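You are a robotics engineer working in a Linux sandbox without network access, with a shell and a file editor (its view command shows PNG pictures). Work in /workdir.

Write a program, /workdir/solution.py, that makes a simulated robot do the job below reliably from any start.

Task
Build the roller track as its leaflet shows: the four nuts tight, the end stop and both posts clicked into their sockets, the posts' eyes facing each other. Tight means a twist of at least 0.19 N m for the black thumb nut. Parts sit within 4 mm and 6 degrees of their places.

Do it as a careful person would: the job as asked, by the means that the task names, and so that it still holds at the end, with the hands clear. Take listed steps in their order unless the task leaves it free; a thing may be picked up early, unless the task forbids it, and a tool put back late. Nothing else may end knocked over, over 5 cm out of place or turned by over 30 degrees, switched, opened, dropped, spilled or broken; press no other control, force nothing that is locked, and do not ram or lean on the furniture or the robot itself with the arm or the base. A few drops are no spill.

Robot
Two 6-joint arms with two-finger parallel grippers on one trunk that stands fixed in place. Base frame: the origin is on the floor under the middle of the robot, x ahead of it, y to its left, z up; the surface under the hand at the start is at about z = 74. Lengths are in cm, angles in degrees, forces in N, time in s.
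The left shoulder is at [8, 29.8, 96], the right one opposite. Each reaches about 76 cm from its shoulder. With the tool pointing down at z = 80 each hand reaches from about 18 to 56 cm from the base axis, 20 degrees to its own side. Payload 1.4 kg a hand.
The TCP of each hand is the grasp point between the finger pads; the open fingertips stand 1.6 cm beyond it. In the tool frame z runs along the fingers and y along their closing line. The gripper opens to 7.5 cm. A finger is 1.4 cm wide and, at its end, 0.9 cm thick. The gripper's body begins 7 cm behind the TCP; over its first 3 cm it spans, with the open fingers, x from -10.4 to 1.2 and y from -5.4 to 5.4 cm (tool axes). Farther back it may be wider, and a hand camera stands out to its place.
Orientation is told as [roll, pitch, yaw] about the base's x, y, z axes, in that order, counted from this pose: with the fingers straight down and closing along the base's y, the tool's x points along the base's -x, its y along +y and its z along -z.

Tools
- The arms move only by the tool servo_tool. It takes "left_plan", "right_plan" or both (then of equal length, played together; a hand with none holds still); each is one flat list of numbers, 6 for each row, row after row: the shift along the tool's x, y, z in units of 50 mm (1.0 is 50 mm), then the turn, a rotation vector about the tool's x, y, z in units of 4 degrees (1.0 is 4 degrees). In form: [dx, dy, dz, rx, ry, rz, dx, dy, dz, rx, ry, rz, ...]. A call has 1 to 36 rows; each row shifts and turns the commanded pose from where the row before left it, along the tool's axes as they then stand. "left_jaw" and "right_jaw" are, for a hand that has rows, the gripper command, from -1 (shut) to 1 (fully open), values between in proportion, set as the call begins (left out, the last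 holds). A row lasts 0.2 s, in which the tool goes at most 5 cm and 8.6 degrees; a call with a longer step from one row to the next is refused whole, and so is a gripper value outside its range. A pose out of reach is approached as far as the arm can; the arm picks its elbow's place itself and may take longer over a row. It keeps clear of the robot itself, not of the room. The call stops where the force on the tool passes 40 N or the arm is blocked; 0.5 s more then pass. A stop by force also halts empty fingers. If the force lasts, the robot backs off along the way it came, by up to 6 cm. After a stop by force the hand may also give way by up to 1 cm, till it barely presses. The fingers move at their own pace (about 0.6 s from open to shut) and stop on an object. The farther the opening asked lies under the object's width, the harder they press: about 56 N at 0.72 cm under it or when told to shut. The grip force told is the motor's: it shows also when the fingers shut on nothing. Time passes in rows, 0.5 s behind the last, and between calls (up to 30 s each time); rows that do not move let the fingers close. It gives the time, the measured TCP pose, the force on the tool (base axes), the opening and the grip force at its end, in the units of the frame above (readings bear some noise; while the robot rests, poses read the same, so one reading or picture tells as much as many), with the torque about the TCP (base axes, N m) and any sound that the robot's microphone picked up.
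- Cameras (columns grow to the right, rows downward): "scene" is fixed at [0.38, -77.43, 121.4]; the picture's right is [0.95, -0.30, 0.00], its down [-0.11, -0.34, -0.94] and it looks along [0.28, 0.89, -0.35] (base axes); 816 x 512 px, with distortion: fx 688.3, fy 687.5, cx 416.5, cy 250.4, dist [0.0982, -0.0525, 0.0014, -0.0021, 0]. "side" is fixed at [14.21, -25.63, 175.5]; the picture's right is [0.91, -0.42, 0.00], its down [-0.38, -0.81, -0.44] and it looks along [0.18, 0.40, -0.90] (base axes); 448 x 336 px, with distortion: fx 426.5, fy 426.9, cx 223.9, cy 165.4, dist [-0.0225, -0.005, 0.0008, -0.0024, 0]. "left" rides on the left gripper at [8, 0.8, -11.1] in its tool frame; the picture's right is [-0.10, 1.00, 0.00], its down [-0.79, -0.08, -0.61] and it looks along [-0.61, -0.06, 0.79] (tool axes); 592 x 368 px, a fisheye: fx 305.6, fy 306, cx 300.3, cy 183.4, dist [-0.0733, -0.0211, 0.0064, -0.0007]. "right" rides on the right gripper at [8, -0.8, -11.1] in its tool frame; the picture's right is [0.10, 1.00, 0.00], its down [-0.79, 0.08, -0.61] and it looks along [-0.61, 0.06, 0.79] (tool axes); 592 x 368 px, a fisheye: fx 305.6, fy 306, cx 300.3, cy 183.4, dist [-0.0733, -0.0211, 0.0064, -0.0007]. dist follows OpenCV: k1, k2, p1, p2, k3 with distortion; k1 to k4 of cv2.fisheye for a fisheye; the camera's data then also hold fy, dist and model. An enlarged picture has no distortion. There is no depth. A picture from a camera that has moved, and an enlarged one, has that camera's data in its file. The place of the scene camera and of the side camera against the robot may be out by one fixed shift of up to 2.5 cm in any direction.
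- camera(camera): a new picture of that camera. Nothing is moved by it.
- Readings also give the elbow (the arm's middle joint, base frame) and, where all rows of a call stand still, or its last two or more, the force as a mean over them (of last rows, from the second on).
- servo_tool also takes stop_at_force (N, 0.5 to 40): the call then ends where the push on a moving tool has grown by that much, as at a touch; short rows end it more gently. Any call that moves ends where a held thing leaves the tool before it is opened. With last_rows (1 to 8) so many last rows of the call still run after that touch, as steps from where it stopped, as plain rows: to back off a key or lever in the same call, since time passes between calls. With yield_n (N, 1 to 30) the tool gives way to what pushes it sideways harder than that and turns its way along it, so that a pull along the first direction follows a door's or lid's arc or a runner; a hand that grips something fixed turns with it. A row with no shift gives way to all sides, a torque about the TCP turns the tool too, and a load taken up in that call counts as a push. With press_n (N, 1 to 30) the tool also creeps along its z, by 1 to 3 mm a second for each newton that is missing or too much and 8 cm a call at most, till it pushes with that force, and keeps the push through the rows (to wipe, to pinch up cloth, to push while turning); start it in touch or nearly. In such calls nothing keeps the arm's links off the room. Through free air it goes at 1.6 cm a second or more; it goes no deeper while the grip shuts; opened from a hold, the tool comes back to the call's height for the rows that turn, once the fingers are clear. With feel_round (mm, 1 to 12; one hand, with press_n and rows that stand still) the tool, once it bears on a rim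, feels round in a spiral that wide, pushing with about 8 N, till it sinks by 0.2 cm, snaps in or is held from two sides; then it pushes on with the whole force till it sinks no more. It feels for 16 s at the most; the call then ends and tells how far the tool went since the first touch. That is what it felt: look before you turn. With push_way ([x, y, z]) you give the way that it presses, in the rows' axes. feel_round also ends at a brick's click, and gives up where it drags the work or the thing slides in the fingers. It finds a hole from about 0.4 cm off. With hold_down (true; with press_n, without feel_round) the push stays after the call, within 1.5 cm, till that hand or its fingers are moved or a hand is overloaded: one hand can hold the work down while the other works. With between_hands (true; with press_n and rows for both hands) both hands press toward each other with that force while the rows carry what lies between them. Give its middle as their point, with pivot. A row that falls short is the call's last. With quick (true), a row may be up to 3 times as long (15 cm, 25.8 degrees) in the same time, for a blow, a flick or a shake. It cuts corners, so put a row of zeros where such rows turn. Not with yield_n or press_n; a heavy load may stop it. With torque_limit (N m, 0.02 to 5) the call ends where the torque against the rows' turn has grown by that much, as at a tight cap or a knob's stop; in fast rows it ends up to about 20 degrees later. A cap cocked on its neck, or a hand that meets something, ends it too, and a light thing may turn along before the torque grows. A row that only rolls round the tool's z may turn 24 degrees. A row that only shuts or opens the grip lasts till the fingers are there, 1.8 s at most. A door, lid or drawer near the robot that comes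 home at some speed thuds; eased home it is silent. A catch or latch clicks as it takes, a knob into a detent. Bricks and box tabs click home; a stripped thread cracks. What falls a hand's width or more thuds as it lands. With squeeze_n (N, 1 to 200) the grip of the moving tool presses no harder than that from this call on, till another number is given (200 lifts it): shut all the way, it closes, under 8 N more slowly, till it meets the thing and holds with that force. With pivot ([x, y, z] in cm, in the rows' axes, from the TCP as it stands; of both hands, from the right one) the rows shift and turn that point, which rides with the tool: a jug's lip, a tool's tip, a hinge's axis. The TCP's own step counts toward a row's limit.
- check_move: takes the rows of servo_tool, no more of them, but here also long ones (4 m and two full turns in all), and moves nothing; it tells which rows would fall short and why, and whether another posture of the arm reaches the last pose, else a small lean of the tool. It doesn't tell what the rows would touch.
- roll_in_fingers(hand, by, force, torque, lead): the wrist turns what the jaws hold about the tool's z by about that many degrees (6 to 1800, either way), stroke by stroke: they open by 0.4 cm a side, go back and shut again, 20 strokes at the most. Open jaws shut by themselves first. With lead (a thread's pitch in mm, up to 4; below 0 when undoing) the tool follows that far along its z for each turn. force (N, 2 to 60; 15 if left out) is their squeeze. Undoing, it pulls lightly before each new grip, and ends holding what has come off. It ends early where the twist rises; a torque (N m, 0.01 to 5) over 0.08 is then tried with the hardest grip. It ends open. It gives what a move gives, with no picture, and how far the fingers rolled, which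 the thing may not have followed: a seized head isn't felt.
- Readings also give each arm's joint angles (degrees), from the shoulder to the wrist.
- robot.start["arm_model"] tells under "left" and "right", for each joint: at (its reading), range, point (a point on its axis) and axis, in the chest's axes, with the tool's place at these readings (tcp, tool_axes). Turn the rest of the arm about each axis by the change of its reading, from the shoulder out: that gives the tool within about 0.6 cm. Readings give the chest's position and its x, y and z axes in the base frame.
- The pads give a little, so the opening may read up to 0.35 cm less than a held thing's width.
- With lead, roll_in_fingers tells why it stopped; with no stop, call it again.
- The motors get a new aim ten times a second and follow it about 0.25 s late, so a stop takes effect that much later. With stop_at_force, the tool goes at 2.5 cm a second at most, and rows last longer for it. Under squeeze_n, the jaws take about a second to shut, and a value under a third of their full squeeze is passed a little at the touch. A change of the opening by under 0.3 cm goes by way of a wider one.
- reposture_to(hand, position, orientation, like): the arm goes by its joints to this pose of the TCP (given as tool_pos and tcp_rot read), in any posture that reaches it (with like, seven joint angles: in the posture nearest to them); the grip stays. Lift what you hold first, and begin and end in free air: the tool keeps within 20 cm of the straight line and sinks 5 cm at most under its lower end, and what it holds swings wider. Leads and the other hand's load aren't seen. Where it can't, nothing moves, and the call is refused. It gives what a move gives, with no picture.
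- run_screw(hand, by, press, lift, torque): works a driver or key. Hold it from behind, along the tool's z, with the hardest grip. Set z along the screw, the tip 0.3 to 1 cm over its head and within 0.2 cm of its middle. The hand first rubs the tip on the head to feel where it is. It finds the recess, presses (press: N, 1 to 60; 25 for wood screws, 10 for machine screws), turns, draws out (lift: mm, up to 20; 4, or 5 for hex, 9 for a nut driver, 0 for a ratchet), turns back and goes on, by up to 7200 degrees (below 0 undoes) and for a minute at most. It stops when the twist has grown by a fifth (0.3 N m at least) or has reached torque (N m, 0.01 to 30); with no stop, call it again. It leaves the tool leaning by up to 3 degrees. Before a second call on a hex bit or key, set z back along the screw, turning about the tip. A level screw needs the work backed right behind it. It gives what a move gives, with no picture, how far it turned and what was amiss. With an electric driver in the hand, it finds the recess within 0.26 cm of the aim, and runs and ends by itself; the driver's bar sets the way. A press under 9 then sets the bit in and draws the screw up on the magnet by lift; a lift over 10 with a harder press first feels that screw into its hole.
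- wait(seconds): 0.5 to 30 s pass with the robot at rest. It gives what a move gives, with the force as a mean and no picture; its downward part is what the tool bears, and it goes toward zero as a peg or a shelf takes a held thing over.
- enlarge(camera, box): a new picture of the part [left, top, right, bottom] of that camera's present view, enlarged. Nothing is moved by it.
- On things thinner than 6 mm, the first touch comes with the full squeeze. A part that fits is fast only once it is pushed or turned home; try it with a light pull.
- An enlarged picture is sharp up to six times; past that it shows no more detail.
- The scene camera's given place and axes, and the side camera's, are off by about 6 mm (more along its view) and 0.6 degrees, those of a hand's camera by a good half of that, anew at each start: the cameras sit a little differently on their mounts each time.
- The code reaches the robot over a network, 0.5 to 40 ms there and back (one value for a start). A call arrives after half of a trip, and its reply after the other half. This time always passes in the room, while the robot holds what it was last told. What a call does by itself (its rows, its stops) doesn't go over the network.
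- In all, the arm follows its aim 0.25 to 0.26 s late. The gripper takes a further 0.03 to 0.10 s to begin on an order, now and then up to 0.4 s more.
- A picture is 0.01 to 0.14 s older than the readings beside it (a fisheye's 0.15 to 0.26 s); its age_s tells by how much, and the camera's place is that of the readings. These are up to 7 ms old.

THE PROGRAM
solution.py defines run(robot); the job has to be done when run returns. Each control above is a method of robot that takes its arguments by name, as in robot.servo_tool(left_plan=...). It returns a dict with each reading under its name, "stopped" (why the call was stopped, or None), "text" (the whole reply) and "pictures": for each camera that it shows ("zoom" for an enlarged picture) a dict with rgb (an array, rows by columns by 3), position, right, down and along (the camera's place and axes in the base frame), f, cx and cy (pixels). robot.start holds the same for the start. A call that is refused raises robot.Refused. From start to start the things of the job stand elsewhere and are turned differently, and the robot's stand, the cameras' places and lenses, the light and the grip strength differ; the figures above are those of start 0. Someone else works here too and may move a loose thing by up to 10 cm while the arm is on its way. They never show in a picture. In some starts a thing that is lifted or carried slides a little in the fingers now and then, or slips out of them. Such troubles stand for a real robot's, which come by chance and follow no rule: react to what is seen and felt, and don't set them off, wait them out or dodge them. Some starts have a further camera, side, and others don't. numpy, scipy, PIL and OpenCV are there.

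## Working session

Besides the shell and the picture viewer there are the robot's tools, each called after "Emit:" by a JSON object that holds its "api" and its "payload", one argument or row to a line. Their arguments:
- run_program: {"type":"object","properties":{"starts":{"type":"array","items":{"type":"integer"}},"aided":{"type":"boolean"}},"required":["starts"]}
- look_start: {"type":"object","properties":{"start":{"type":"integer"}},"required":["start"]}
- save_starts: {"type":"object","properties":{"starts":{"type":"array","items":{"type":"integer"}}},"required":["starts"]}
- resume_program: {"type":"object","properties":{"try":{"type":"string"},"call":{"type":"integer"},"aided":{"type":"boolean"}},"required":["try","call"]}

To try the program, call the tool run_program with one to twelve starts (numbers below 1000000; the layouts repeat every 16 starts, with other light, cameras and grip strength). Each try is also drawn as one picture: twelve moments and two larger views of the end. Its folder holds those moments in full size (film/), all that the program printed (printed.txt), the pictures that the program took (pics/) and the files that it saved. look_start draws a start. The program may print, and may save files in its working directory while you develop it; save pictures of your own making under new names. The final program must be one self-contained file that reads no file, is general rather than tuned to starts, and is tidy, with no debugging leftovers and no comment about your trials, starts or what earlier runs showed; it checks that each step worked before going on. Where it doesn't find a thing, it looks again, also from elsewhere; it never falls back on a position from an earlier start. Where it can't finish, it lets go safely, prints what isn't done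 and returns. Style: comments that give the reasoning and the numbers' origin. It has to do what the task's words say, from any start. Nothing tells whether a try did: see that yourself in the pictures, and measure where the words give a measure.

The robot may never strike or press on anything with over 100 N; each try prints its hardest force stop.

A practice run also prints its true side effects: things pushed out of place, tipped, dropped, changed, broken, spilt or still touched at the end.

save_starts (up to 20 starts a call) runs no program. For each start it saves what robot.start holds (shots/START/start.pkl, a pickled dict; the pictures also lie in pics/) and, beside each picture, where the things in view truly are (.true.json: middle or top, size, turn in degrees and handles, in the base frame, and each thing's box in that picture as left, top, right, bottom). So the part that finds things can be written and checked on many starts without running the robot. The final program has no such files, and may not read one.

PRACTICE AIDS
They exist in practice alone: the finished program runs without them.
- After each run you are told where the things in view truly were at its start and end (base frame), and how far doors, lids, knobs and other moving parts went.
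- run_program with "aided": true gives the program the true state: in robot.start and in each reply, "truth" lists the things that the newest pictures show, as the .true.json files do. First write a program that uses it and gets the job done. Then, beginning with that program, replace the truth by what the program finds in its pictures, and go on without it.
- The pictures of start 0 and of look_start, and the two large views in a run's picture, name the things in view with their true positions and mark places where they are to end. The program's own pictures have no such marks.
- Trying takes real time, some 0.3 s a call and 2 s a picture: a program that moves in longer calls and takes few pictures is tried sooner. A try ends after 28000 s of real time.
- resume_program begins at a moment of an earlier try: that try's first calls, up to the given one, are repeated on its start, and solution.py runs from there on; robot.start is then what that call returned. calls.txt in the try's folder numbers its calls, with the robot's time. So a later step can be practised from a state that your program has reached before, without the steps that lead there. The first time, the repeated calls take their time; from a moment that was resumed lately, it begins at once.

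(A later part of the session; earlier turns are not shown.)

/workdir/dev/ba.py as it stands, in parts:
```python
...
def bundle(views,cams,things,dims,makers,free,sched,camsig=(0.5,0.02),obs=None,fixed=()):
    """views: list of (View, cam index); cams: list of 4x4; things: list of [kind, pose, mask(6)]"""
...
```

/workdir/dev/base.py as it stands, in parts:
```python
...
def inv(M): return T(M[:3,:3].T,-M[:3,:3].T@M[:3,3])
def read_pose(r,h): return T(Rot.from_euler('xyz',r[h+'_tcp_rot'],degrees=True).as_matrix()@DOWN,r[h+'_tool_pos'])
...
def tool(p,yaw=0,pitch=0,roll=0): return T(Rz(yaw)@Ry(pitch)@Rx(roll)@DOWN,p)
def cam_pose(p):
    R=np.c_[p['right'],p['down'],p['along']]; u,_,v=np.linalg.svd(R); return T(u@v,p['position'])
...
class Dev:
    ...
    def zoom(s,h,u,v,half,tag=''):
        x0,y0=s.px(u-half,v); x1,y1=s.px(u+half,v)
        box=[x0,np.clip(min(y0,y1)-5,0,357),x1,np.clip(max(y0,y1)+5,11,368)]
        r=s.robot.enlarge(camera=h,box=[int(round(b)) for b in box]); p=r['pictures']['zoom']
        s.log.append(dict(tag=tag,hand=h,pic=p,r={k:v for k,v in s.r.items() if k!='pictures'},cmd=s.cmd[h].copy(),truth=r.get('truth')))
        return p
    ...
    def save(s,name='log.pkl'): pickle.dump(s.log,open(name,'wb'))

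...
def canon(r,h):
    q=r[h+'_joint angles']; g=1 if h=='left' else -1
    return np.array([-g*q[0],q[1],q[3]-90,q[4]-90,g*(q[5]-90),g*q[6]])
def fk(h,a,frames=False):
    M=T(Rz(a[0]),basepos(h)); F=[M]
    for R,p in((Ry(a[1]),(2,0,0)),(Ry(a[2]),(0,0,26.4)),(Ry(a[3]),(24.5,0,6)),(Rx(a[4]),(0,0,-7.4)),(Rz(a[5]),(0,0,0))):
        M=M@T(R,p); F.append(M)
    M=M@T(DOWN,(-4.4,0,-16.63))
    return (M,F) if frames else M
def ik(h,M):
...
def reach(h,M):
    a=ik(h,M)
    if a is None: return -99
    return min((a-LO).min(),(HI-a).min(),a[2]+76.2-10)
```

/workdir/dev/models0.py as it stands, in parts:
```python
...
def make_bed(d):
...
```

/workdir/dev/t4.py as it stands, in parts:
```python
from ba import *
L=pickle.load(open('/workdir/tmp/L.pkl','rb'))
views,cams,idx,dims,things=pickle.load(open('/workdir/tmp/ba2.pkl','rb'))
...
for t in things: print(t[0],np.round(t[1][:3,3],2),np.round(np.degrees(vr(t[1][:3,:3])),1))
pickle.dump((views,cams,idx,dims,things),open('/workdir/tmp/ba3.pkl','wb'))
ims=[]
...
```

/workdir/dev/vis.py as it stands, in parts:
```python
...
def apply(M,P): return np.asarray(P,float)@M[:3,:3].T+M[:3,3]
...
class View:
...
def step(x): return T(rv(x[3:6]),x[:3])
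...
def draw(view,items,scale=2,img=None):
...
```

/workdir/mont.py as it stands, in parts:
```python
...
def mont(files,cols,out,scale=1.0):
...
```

View /workdir/tmp/m.png

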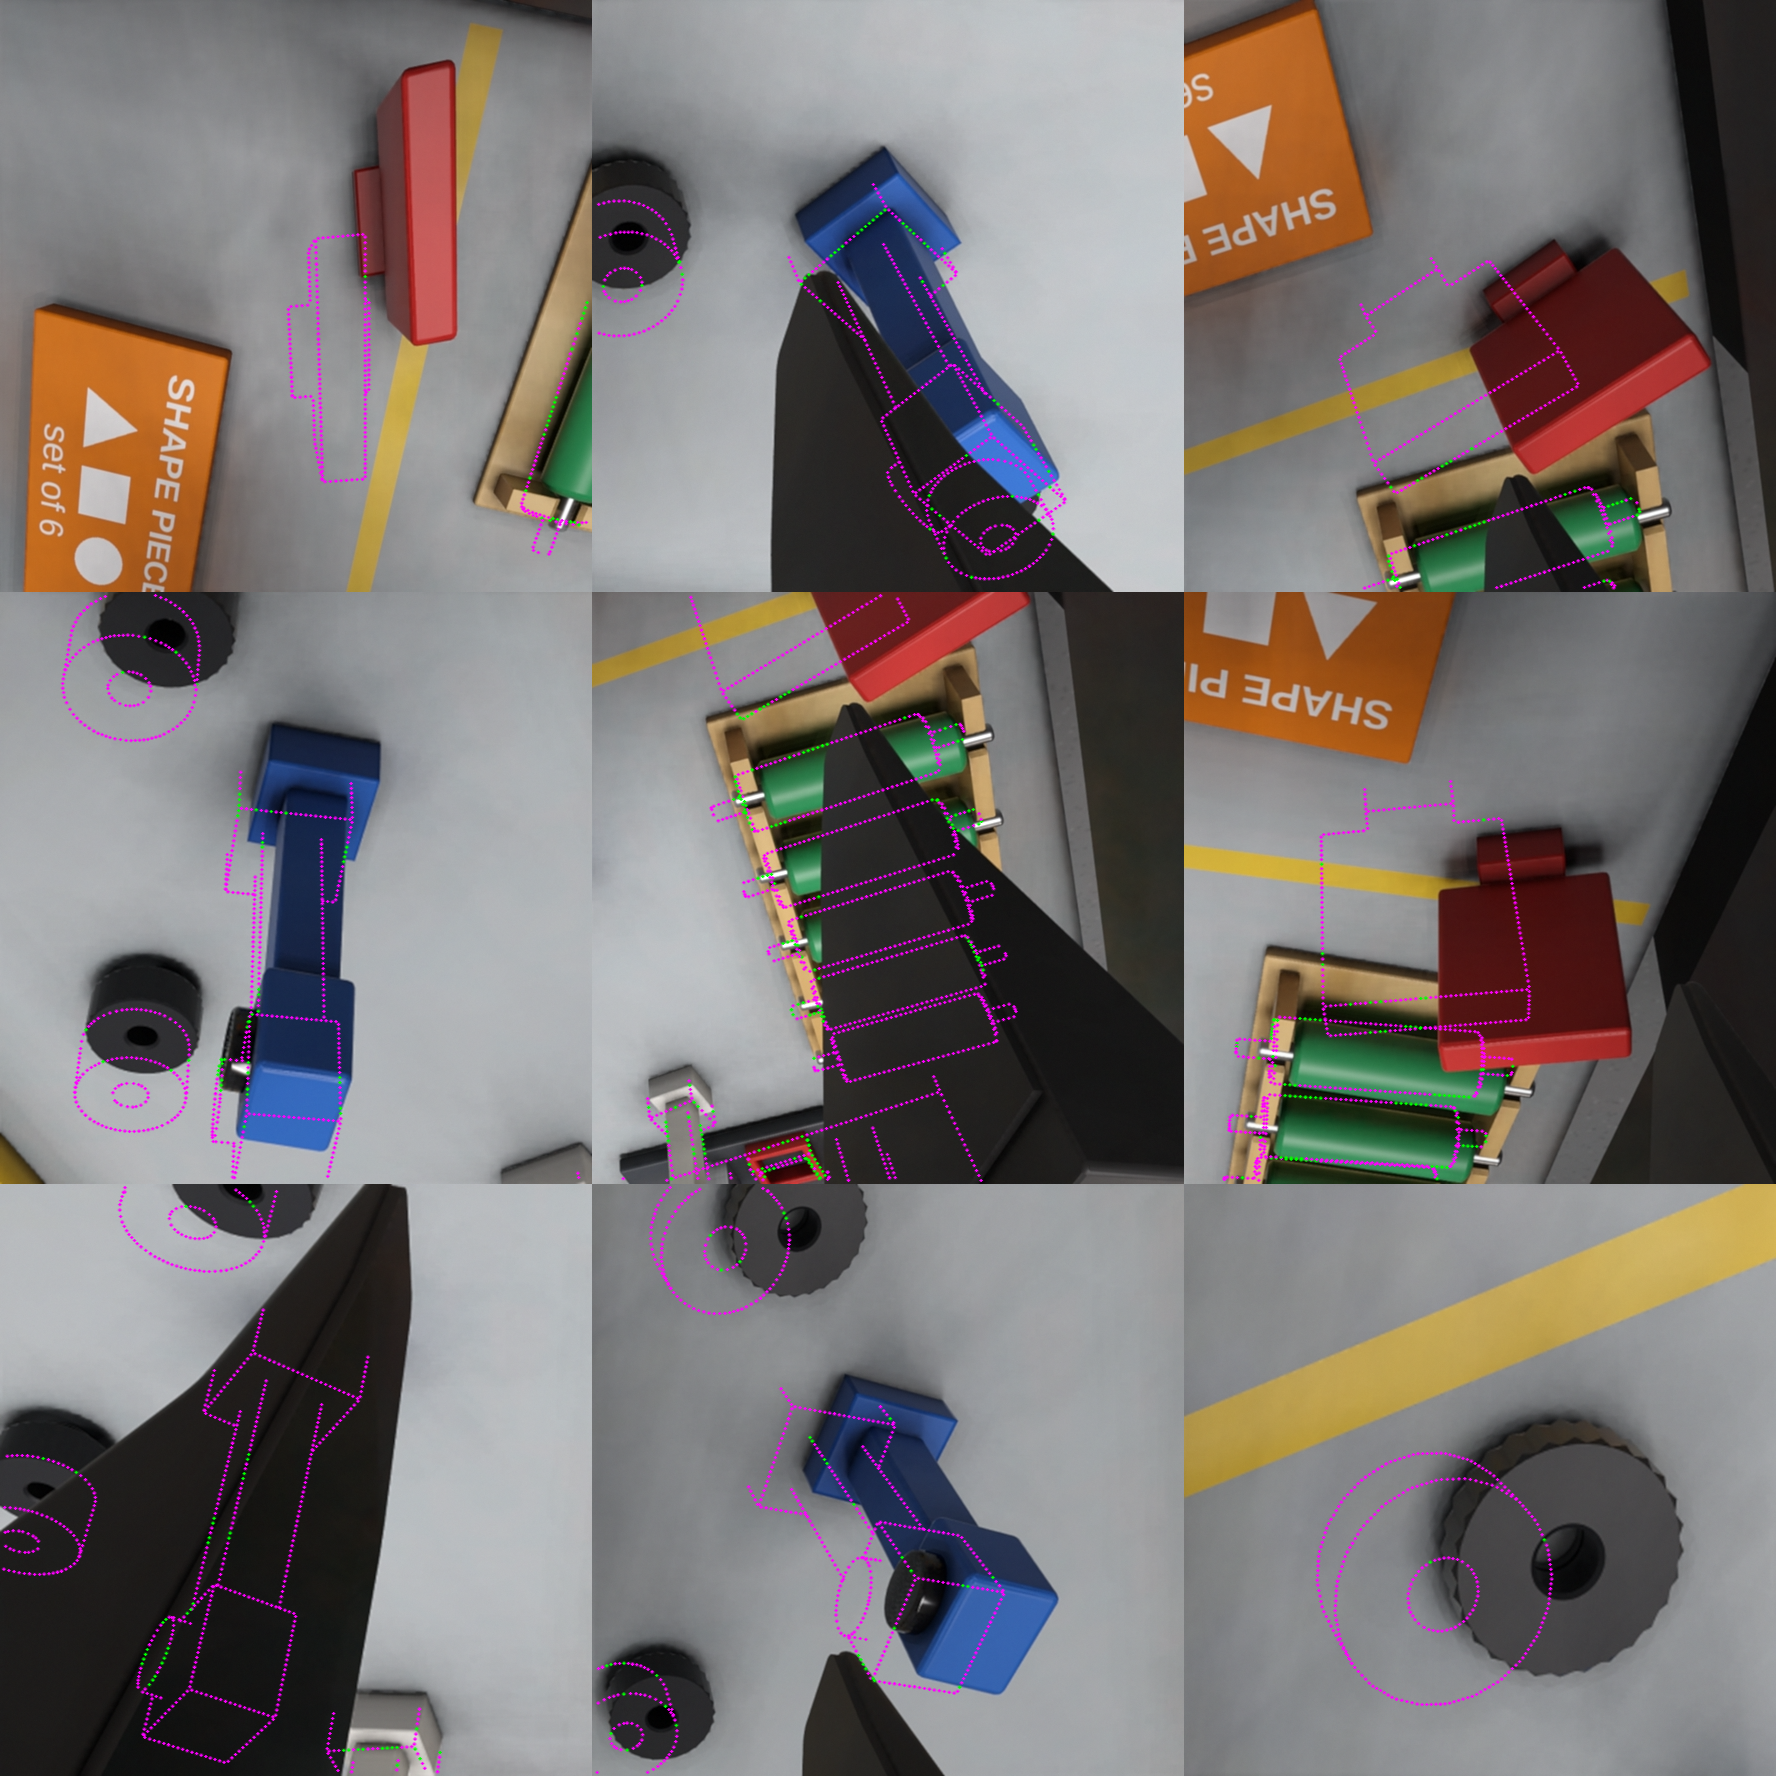

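```bash
cd /workdir/dev; cat > t5.py <<'EOF'
from ba import *
from scipy.optimize import least_squares
np.set_printoptions(suppress=True,linewidth=200)
L=pickle.load(open('/workdir/tmp/L.pkl','rb'))
views,cams,idx,dims,things=pickle.load(open('/workdir/tmp/ba3.pkl','rb'))
mk=dict(bed=make_bed,plate=make_plate,rack=make_rack,rail=make_rail,roller=make_roller,nut=make_nut,post=make_post,stop=make_stop)
bed=make_bed(dims['bed']); B=things[0][1]
D=[]
Xs=[inv(read_pose(e['r'],'left'))@cam_pose(e['pic']) for e in L if e['hand']=='left']
X=T(Rot.from_matrix([x[:3,:3] for x in Xs]).mean().as_matrix(),np.mean([x[:3,3] for x in Xs],0)); print(np.round(X,4))
for i,e in enumerate(L):
    if 'C' not in e or i in(13,14): continue
    v=View(e['pic']); M0=inv(T(p=(0,0,.1))@e['C'])@B
    x,S,sc=fit([(v,bed,lambda x:M0@step(x),lambda x:())],[2,2,2,.1,.1,.1],(5,2.5,2.5)); C=B@inv(M0@step(x))
    D.append((i,ik('left',v.told@inv(X)),C,sc[0][0]))
def torques(a):
    M,F=fk('left',a,True); axes=[2,1,1,1,0,2]
    ms=[(1.3,1,(0,0,13)),(1.0,2,(12,0,5)),(0.5,3,(0,0,-5)),(0.4,4,(0,0,-2)),(0.7,5,(0,0,-8))]
    tau=np.zeros(6)
    for m,k,p in ms:
        P=apply(F[k],p)
        for j in range(k+1): tau[j]+=F[j][:3,axes[j]]@np.cross(P-F[j][:3,3],[0,0,-9.8*m])/100
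    return tau
def res(x,flex):
    out=[]
    for i,a,C,sc in D:
        d=x[:6]+(np.r_[0,x[15:19],0]*torques(a) if flex else 0)
        P=fk('left',a+d)@X@step(np.r_[x[6:9],np.radians(x[9:12])]); Ct=T(Rz(x[14]),[x[12],x[13],0])@C
        out.append(np.r_[(P[:3,3]-Ct[:3,3])/0.05,np.degrees(vr(P[:3,:3]@Ct[:3,:3].T))/0.1])
    return np.r_[np.ravel(out),x[:6]/3,x[6:9]/.3,x[9:12]/.4,x[12:14]/.03,x[14]/.3,x[15:]/1]
for flex in(0,1):
    r=least_squares(res,np.zeros(19),args=(flex,)); print(np.round(r.x,2)); R=r.fun[:6*len(D)].reshape(-1,6)*np.repeat([.05,.1],3); print(R.std(0).round(3))
for d,q in zip(D,R): print(d[0],np.round(d[1]),np.round(torques(d[1]),1),q.round(2))
# the stop
rv_=[];rc=[];last=None
for i in range(68,78):
    e=L[i]; v=View(e['pic'])
    if last is None or np.linalg.norm(v.told[:3,3]-last)>1:
        C=v.told.copy(); R=Rz(canon(e['r'],'right')[0]); rc.append(T(R@Ry(1.8)@R.T@C[:3,:3],C[:3,3]+[0.6,0.,0.])); last=v.told[:3,3]
    rv_.append((v,len(rc)-1))
for t in things: t[2]=np.zeros(6)
S=bundle(rv_,rc,things,dims,mk,{},[1.0,.8,.5,.3,.2,.1,.06],camsig=(0.5,0.03))
dims['stop'].update(fz=1.17,y=2.5,H=7.4)
things.append(['stop',T(Rz(100),(20.0,-14.5,74)),np.array([1,1,0,0,0,1.])])
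S=bundle(rv_,rc,things,dims,mk,{},[1.0,.8,.5],camsig=(0.001,0.0001))
S=bundle(rv_,rc,things,dims,mk,dict(stop=['f','fz','x','y','H']),[.6,.5,.4,.3,.2,.1,.06,.05],camsig=(0.05,0.003))
print(things[-1][1].round(2))
mont([draw(v,[(S[t[0]],inv(rc[c])@t[1]) for t in things],1) for v,c in rv_[:6]],3,'/workdir/tmp/m.png')
EOF
time OMP_NUM_THREADS=1 python3 t5.py
```

```text
[[ -0.0961  -0.787   -0.6094   7.9955]
 [  0.9954  -0.0751  -0.0599   0.7555]
 [  0.0014  -0.6123   0.7906 -11.0873]
 [  0.       0.       0.       1.    ]]
[ 2.82  0.21  0.27  3.35 -0.24 -0.91 -0.03 -0.29  0.25  0.13 -0.22 -0.14 -0.1  -0.26  2.54  0.    0.    0.    0.  ]
[0.118 0.089 0.068 0.152 0.318 0.146]
[ 2.84  0.1   0.22  3.69 -0.21 -0.9  -0.04 -0.39  0.39  0.09 -0.24 -0.15 -0.1  -0.26  2.56  0.   -0.05  1.17  0.59]
[0.112 0.083 0.073 0.157 0.251 0.144]
0 [ -9.  10.   6. -16.   0.   9.] [ 0.   6.7  5.2  0.  -0.  -0. ] [-0.1  -0.09 -0.04  0.01  0.17 -0.13]
1 [ -9.  11.  16. -27.   0.   9.] [ 0.   6.8  5.1 -0.  -0.   0. ] [-0.1  -0.05 -0.08 -0.04  0.04 -0.08]
2 [ -8.  27.  -3. -15.  -1.   8.] [ 0.   8.7  4.9 -0.3  0.   0. ] [-0.1   0.11 -0.06 -0.21 -0.02  0.06]
3 [  6.   1.  23. -23.  -0.  38.] [ 0.   5.3  5.2 -0.   0.  -0. ] [-0.09 -0.02 -0.07  0.19  0.04  0.15]
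4 [  5.  -6.  30. -23.  -0.  84.] [ 0.   4.3  5.2 -0.   0.   0. ] [-0.04 -0.16 -0.11  0.2   0.02 -0.17]
5 [ 17.  -0.  35. -32.  -9.  74.] [ 0.   4.8  4.8 -0.1  0.1 -0. ] [-0.08 -0.05 -0.12  0.05  0.11  0.06]
6 [-26.   7.  16. -24.  -0. -18.] [0.  6.2 5.2 0.  0.  0. ] [-0.02 -0.01  0.05 -0.02 -0.   -0.23]
7 [-31.   3.  21. -24.  -0. -58.] [ 0.   5.6  5.2 -0.   0.  -0. ] [ 0.08  0.    0.04 -0.18 -0.14 -0.25]
8 [-39.  13.  21. -27.   7. -51.] [ 0.   6.7  4.8 -0.2 -0.1 -0. ] [ 0.03  0.07  0.05 -0.17 -0.07  0.01]
9 [-10.   4.   6. -10.   0.   9.] [ 0.   5.8  5.2  0.  -0.   0. ] [-0.04 -0.04 -0.   -0.03  0.18  0.15]
10 [ -8.  20. -11.  -4.  -0.   9.] [ 0.   7.9  5.1 -0.1  0.  -0. ] [ 0.53  0.12 -0.01 -0.22  1.23 -0.01]
11 [ -8.  20. -12.  -4.  -0.   9.] [ 0.   7.9  5.1 -0.1  0.  -0. ] [-0.07  0.1  -0.03 -0.14  0.22  0.01]
12 [-59.   0.  41. -51.  16.  27.] [ 0.   5.1  5.   0.3 -0.2 -0. ] [ 0.08 -0.09  0.16 -0.22  0.05 -0.01]
15 [-43.   5.  28. -31.  20.  29.] [ 0.   5.6  4.9 -0.1 -0.2  0. ] [ 0.09  0.01 -0.01  0.04  0.07  0.23]
16 [-25.  -5.  37. -41.  -9.  11.] [ 0.   4.6  5.3  0.3  0.1 -0. ] [-0.04 -0.06 -0.02 -0.16 -0.14  0.08]
17 [-35.  -2.  33. -37.   6.  19.] [ 0.   4.9  5.2  0.2 -0.1  0. ] [-0.02 -0.08 -0.04  0.07 -0.05  0.06]
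18 [-35.  -1.  33. -37.   6.  19.] [ 0.   5.   5.2  0.2 -0.1  0. ] [-0.03 -0.11 -0.01  0.02 -0.16 -0.03]
19 [-35.  -2.  33. -37.   6.  19.] [ 0.   5.   5.2  0.2 -0.1  0. ] [ 0.05 -0.03 -0.04  0.06 -0.09  0.27]
20 [-35.  -2.  33. -37.   6.  19.] [ 0.   5.   5.2  0.2 -0.1 -0. ] [-0.02 -0.13 -0.03  0.05 -0.08 -0.03]
21 [-35.  -1.  33. -37.   6.  20.] [ 0.   5.   5.2  0.2 -0.1  0. ] [ 0.03 -0.03  0.01  0.04 -0.1   0.17]
22 [-35.  -2.  33. -36.   6.  20.] [ 0.   4.9  5.2  0.2 -0.1  0. ] [ 0.05 -0.03 -0.09  0.02 -0.11  0.2 ]
23 [-35.  -2.  33. -37.   6.  20.] [ 0.   5.   5.2  0.2 -0.1  0. ] [-0.01 -0.03  0.    0.03 -0.11  0.05]
24 [-35.  -1.  33. -37.   6.  19.] [ 0.   5.   5.2  0.2 -0.1 -0. ] [-0.02 -0.08 -0.02  0.04 -0.09  0.16]
25 [-35.  -2.  33. -37.   6.  20.] [ 0.   5.   5.2  0.2 -0.1  0. ] [-0.   -0.09 -0.01  0.01 -0.16 -0.15]
26 [  5.  14.  23. -36.   0.  -5.] [ 0.   6.9  4.9 -0.  -0.   0. ] [-0.17  0.   -0.04  0.17  0.13  0.08]
29 [-20.  32.  -5. -28.   0.  20.] [ 0.   9.6  5.1  0.  -0.  -0. ] [-0.08  0.08  0.01 -0.19  0.06  0.09]
33 [-19.   1.  37. -38.   0. -70.] [ 0.   5.   4.8 -0.  -0.  -0. ] [-0.04  0.08  0.05 -0.06 -0.04  0.1 ]
37 [-19.  -7.  41. -57.   8.  16.] [ 0.   4.6  5.6  0.7 -0.1 -0. ] [-0.1  -0.02  0.12  0.25  0.49  0.06]
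43 [ -5.  38. -23. -16.   0.   6.] [ 0.  10.4  5.2  0.  -0.  -0. ] [-0.09  0.17 -0.01 -0.14  0.06 -0.01]
47 [  0.  26.   1. -27.   0.  89.] [ 0.   8.8  5.1 -0.  -0.  -0. ] [-0.03  0.04 -0.08  0.16 -0.18  0.16]
50 [-29.  36. -16. -21.   0. -10.] [ 0.  10.2  5.2  0.  -0.   0. ] [-0.03 -0.03  0.08 -0.09 -0.05 -0.22]
54 [-34.  19.  10. -39. -10. -45.] [ 0.   8.1  5.4  0.3  0.1 -0. ] [ 0.02 -0.21  0.11 -0.02 -0.22 -0.2 ]
58 [-47.  22.   7. -29.  -0.   7.] [ 0.   8.2  5.1  0.   0.  -0. ] [-0.    0.05  0.2  -0.45  0.08 -0.17]
62 [-53.  13.  19. -31.  -0. -36.] [ 0.   6.9  5.  -0.   0.  -0. ] [ 0.1  -0.09  0.1  -0.4  -0.14 -0.26]
stop {'f': 1.099, 'fz': 1.431, 'x': 0.486, 'y': 2.511, 'z0': 1.0, 'H': 6.85}
[[ -0.29  -0.96   0.    19.12]
 [  0.96  -0.29   0.   -14.86]
 [  0.     0.     1.    74.  ]
 [  0.     0.     0.     1.  ]]
real	0m26.350s
user	0m25.608s
sys	0m0.585s
```

View /workdir/tmp/m.png

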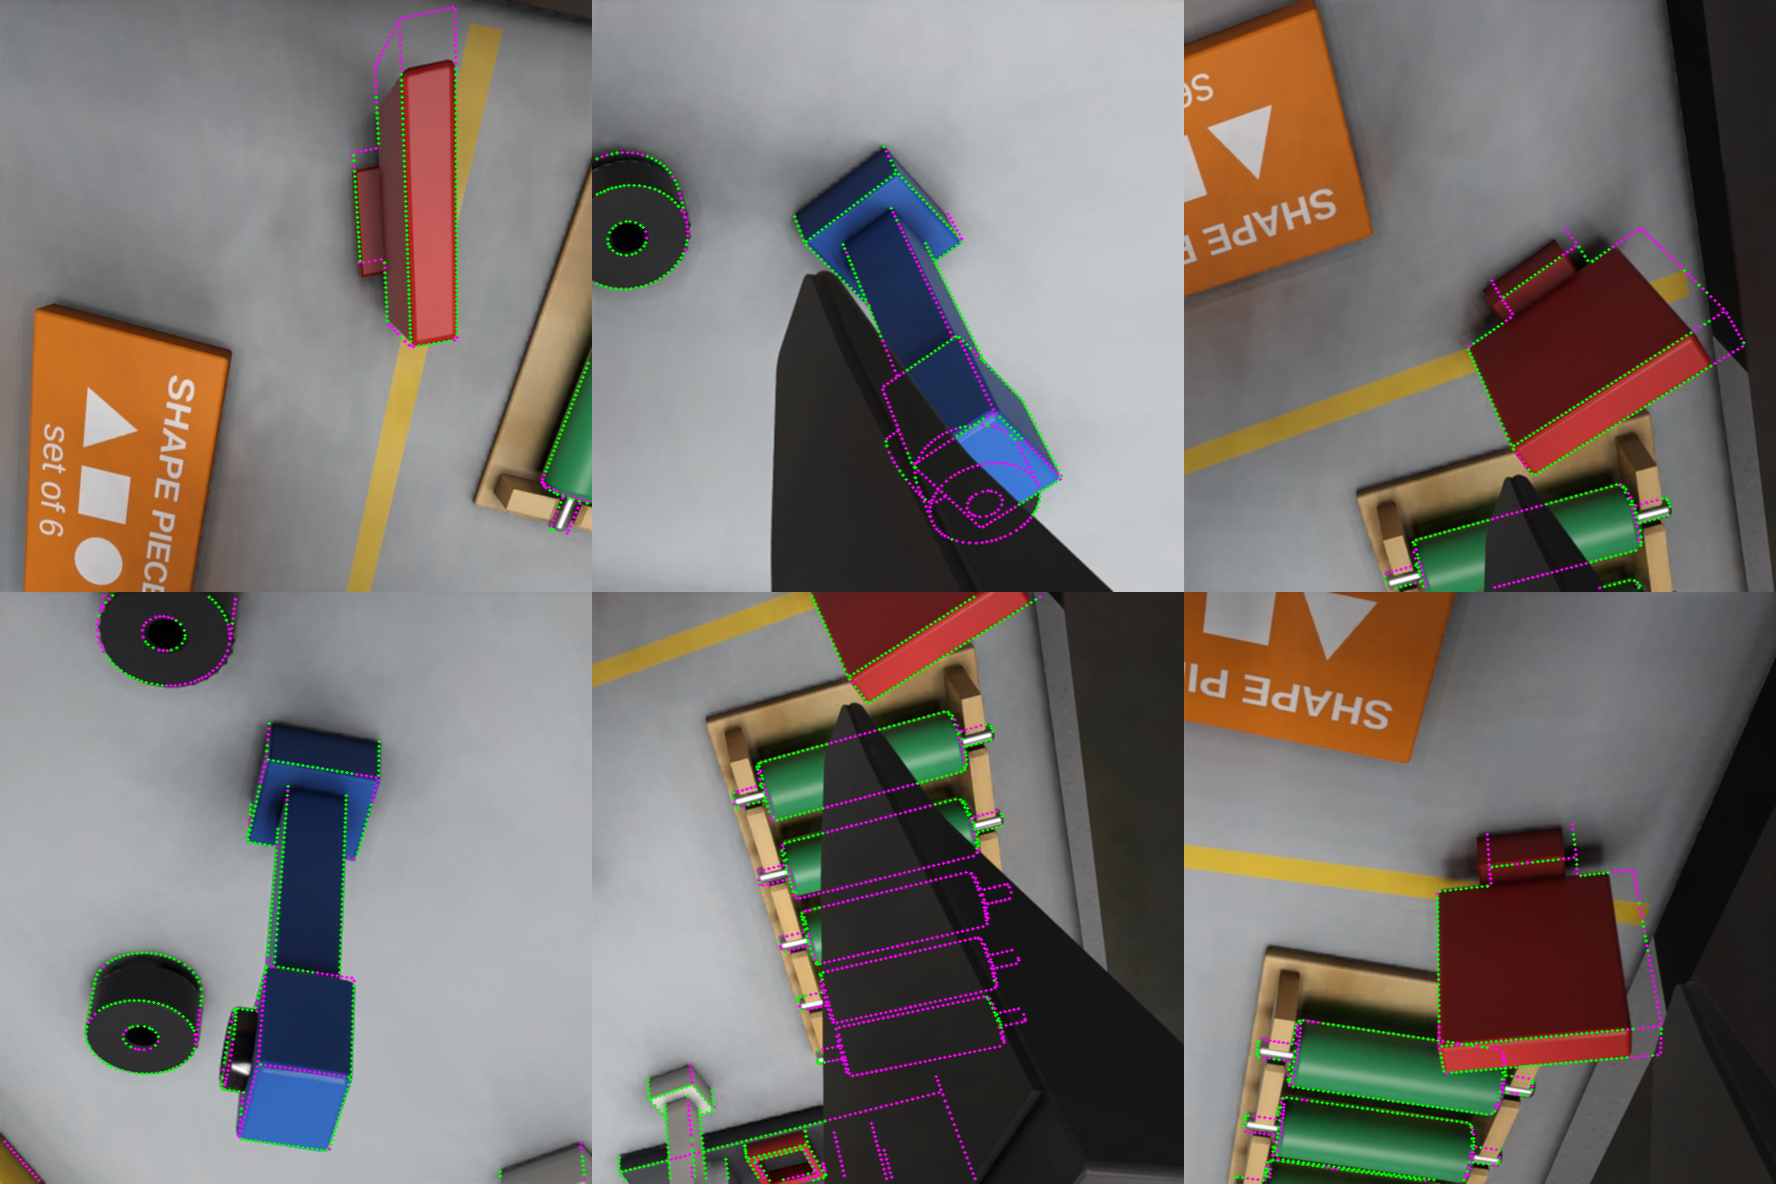

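```bash
cd /workdir; cat > solution.py <<'EOF'
import sys; sys.path.insert(0,'/workdir/dev')
from base import *
np.set_printoptions(suppress=True,linewidth=200)
def run(robot):
    print('begin',time.time())
    d=Dev(robot)
    def go(h,M,**k):
        if reach(h,M)<2: print('unreachable',M[:3,3],ik(h,M)); return False
        d.go(h,M,settle=5,**k); return True
    go('right',tool([26,-42,97],-20))
    for M in (tool([38,34,99],0,-5),tool([40,16,99],0,-5),tool([36,20,95],-60,0),tool([34,24,95],60,0)):
        if go('left',M): d.zoom('left',0,-0.35,0.85,'survey')
    go('left',tool([34,30,97],0,0))
    for j in (1,0,-0.8):
        d.go('left',d.cmd['left'],jaw=j,settle=5); d.zoom('left',0.05,0.05,0.4,'fingers')
    d.go('left',tool([26,42,97],20),jaw=1)
    for M in (tool([38,-20,99],0,-5),tool([38,-3,99],10,-5),tool([34,-4,95],60,0)):
        if go('right',M): d.zoom('right',0,-0.35,0.85,'survey')
    go('right',tool([34,-30,97],0,0))
    for j in (1,0,-0.8):
        d.go('right',d.cmd['right'],jaw=j,settle=5); d.zoom('right',-0.05,0.05,0.4,'fingers')
    for j,yaw in((1,0),(-0.8,0),(1,90),(1,45)):
        d.go('right',tool([34,-30,92],yaw),jaw=j,settle=5)
        p=robot.start['pictures']['scene']; q=apply_(inv(cam_pose(p)),[35,-30,97]); u=q[:2]/q[2]*p['f']+[p['cx'],p['cy']]; r=13*p['f']/q[2]
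        try:
            z=robot.enlarge(camera='scene',box=[int(max(u[0]-r,0)),int(max(u[1]-r*.7,0)),int(min(u[0]+r,816)),int(min(u[1]+r*.7,512))])['pictures']['zoom']
            d.log.append(dict(tag='scene',hand='right',pic=z,r={k:v for k,v in d.r.items() if k!='pictures'}))
        except robot.Refused as e: print(e)
    d.save()
    # friction: joint-space steps
    h='right'; rng=np.random.default_rng(0); a0=ik(h,tool([38,-25,92],30)); go(h,fk(h,a0)); rec=[]
    for i in range(24):
        a=a0+rng.normal(size=6)*[.4,.4,.4,.8,.8,.8]
        d.go(h,fk(h,a),settle=3); rec.append((a,canon(d.r,h),ik(h,read_pose(d.r,h))))
        print(np.round(a-a0,2),np.round(rec[-1][2]-a0,2))
    pickle.dump(rec,open('fric.pkl','wb'))
    print('end',time.time(),d.r['clock'])
def apply_(M,p): return (M@np.r_[p,1])[:3]
EOF
```

```text
(no output)
```

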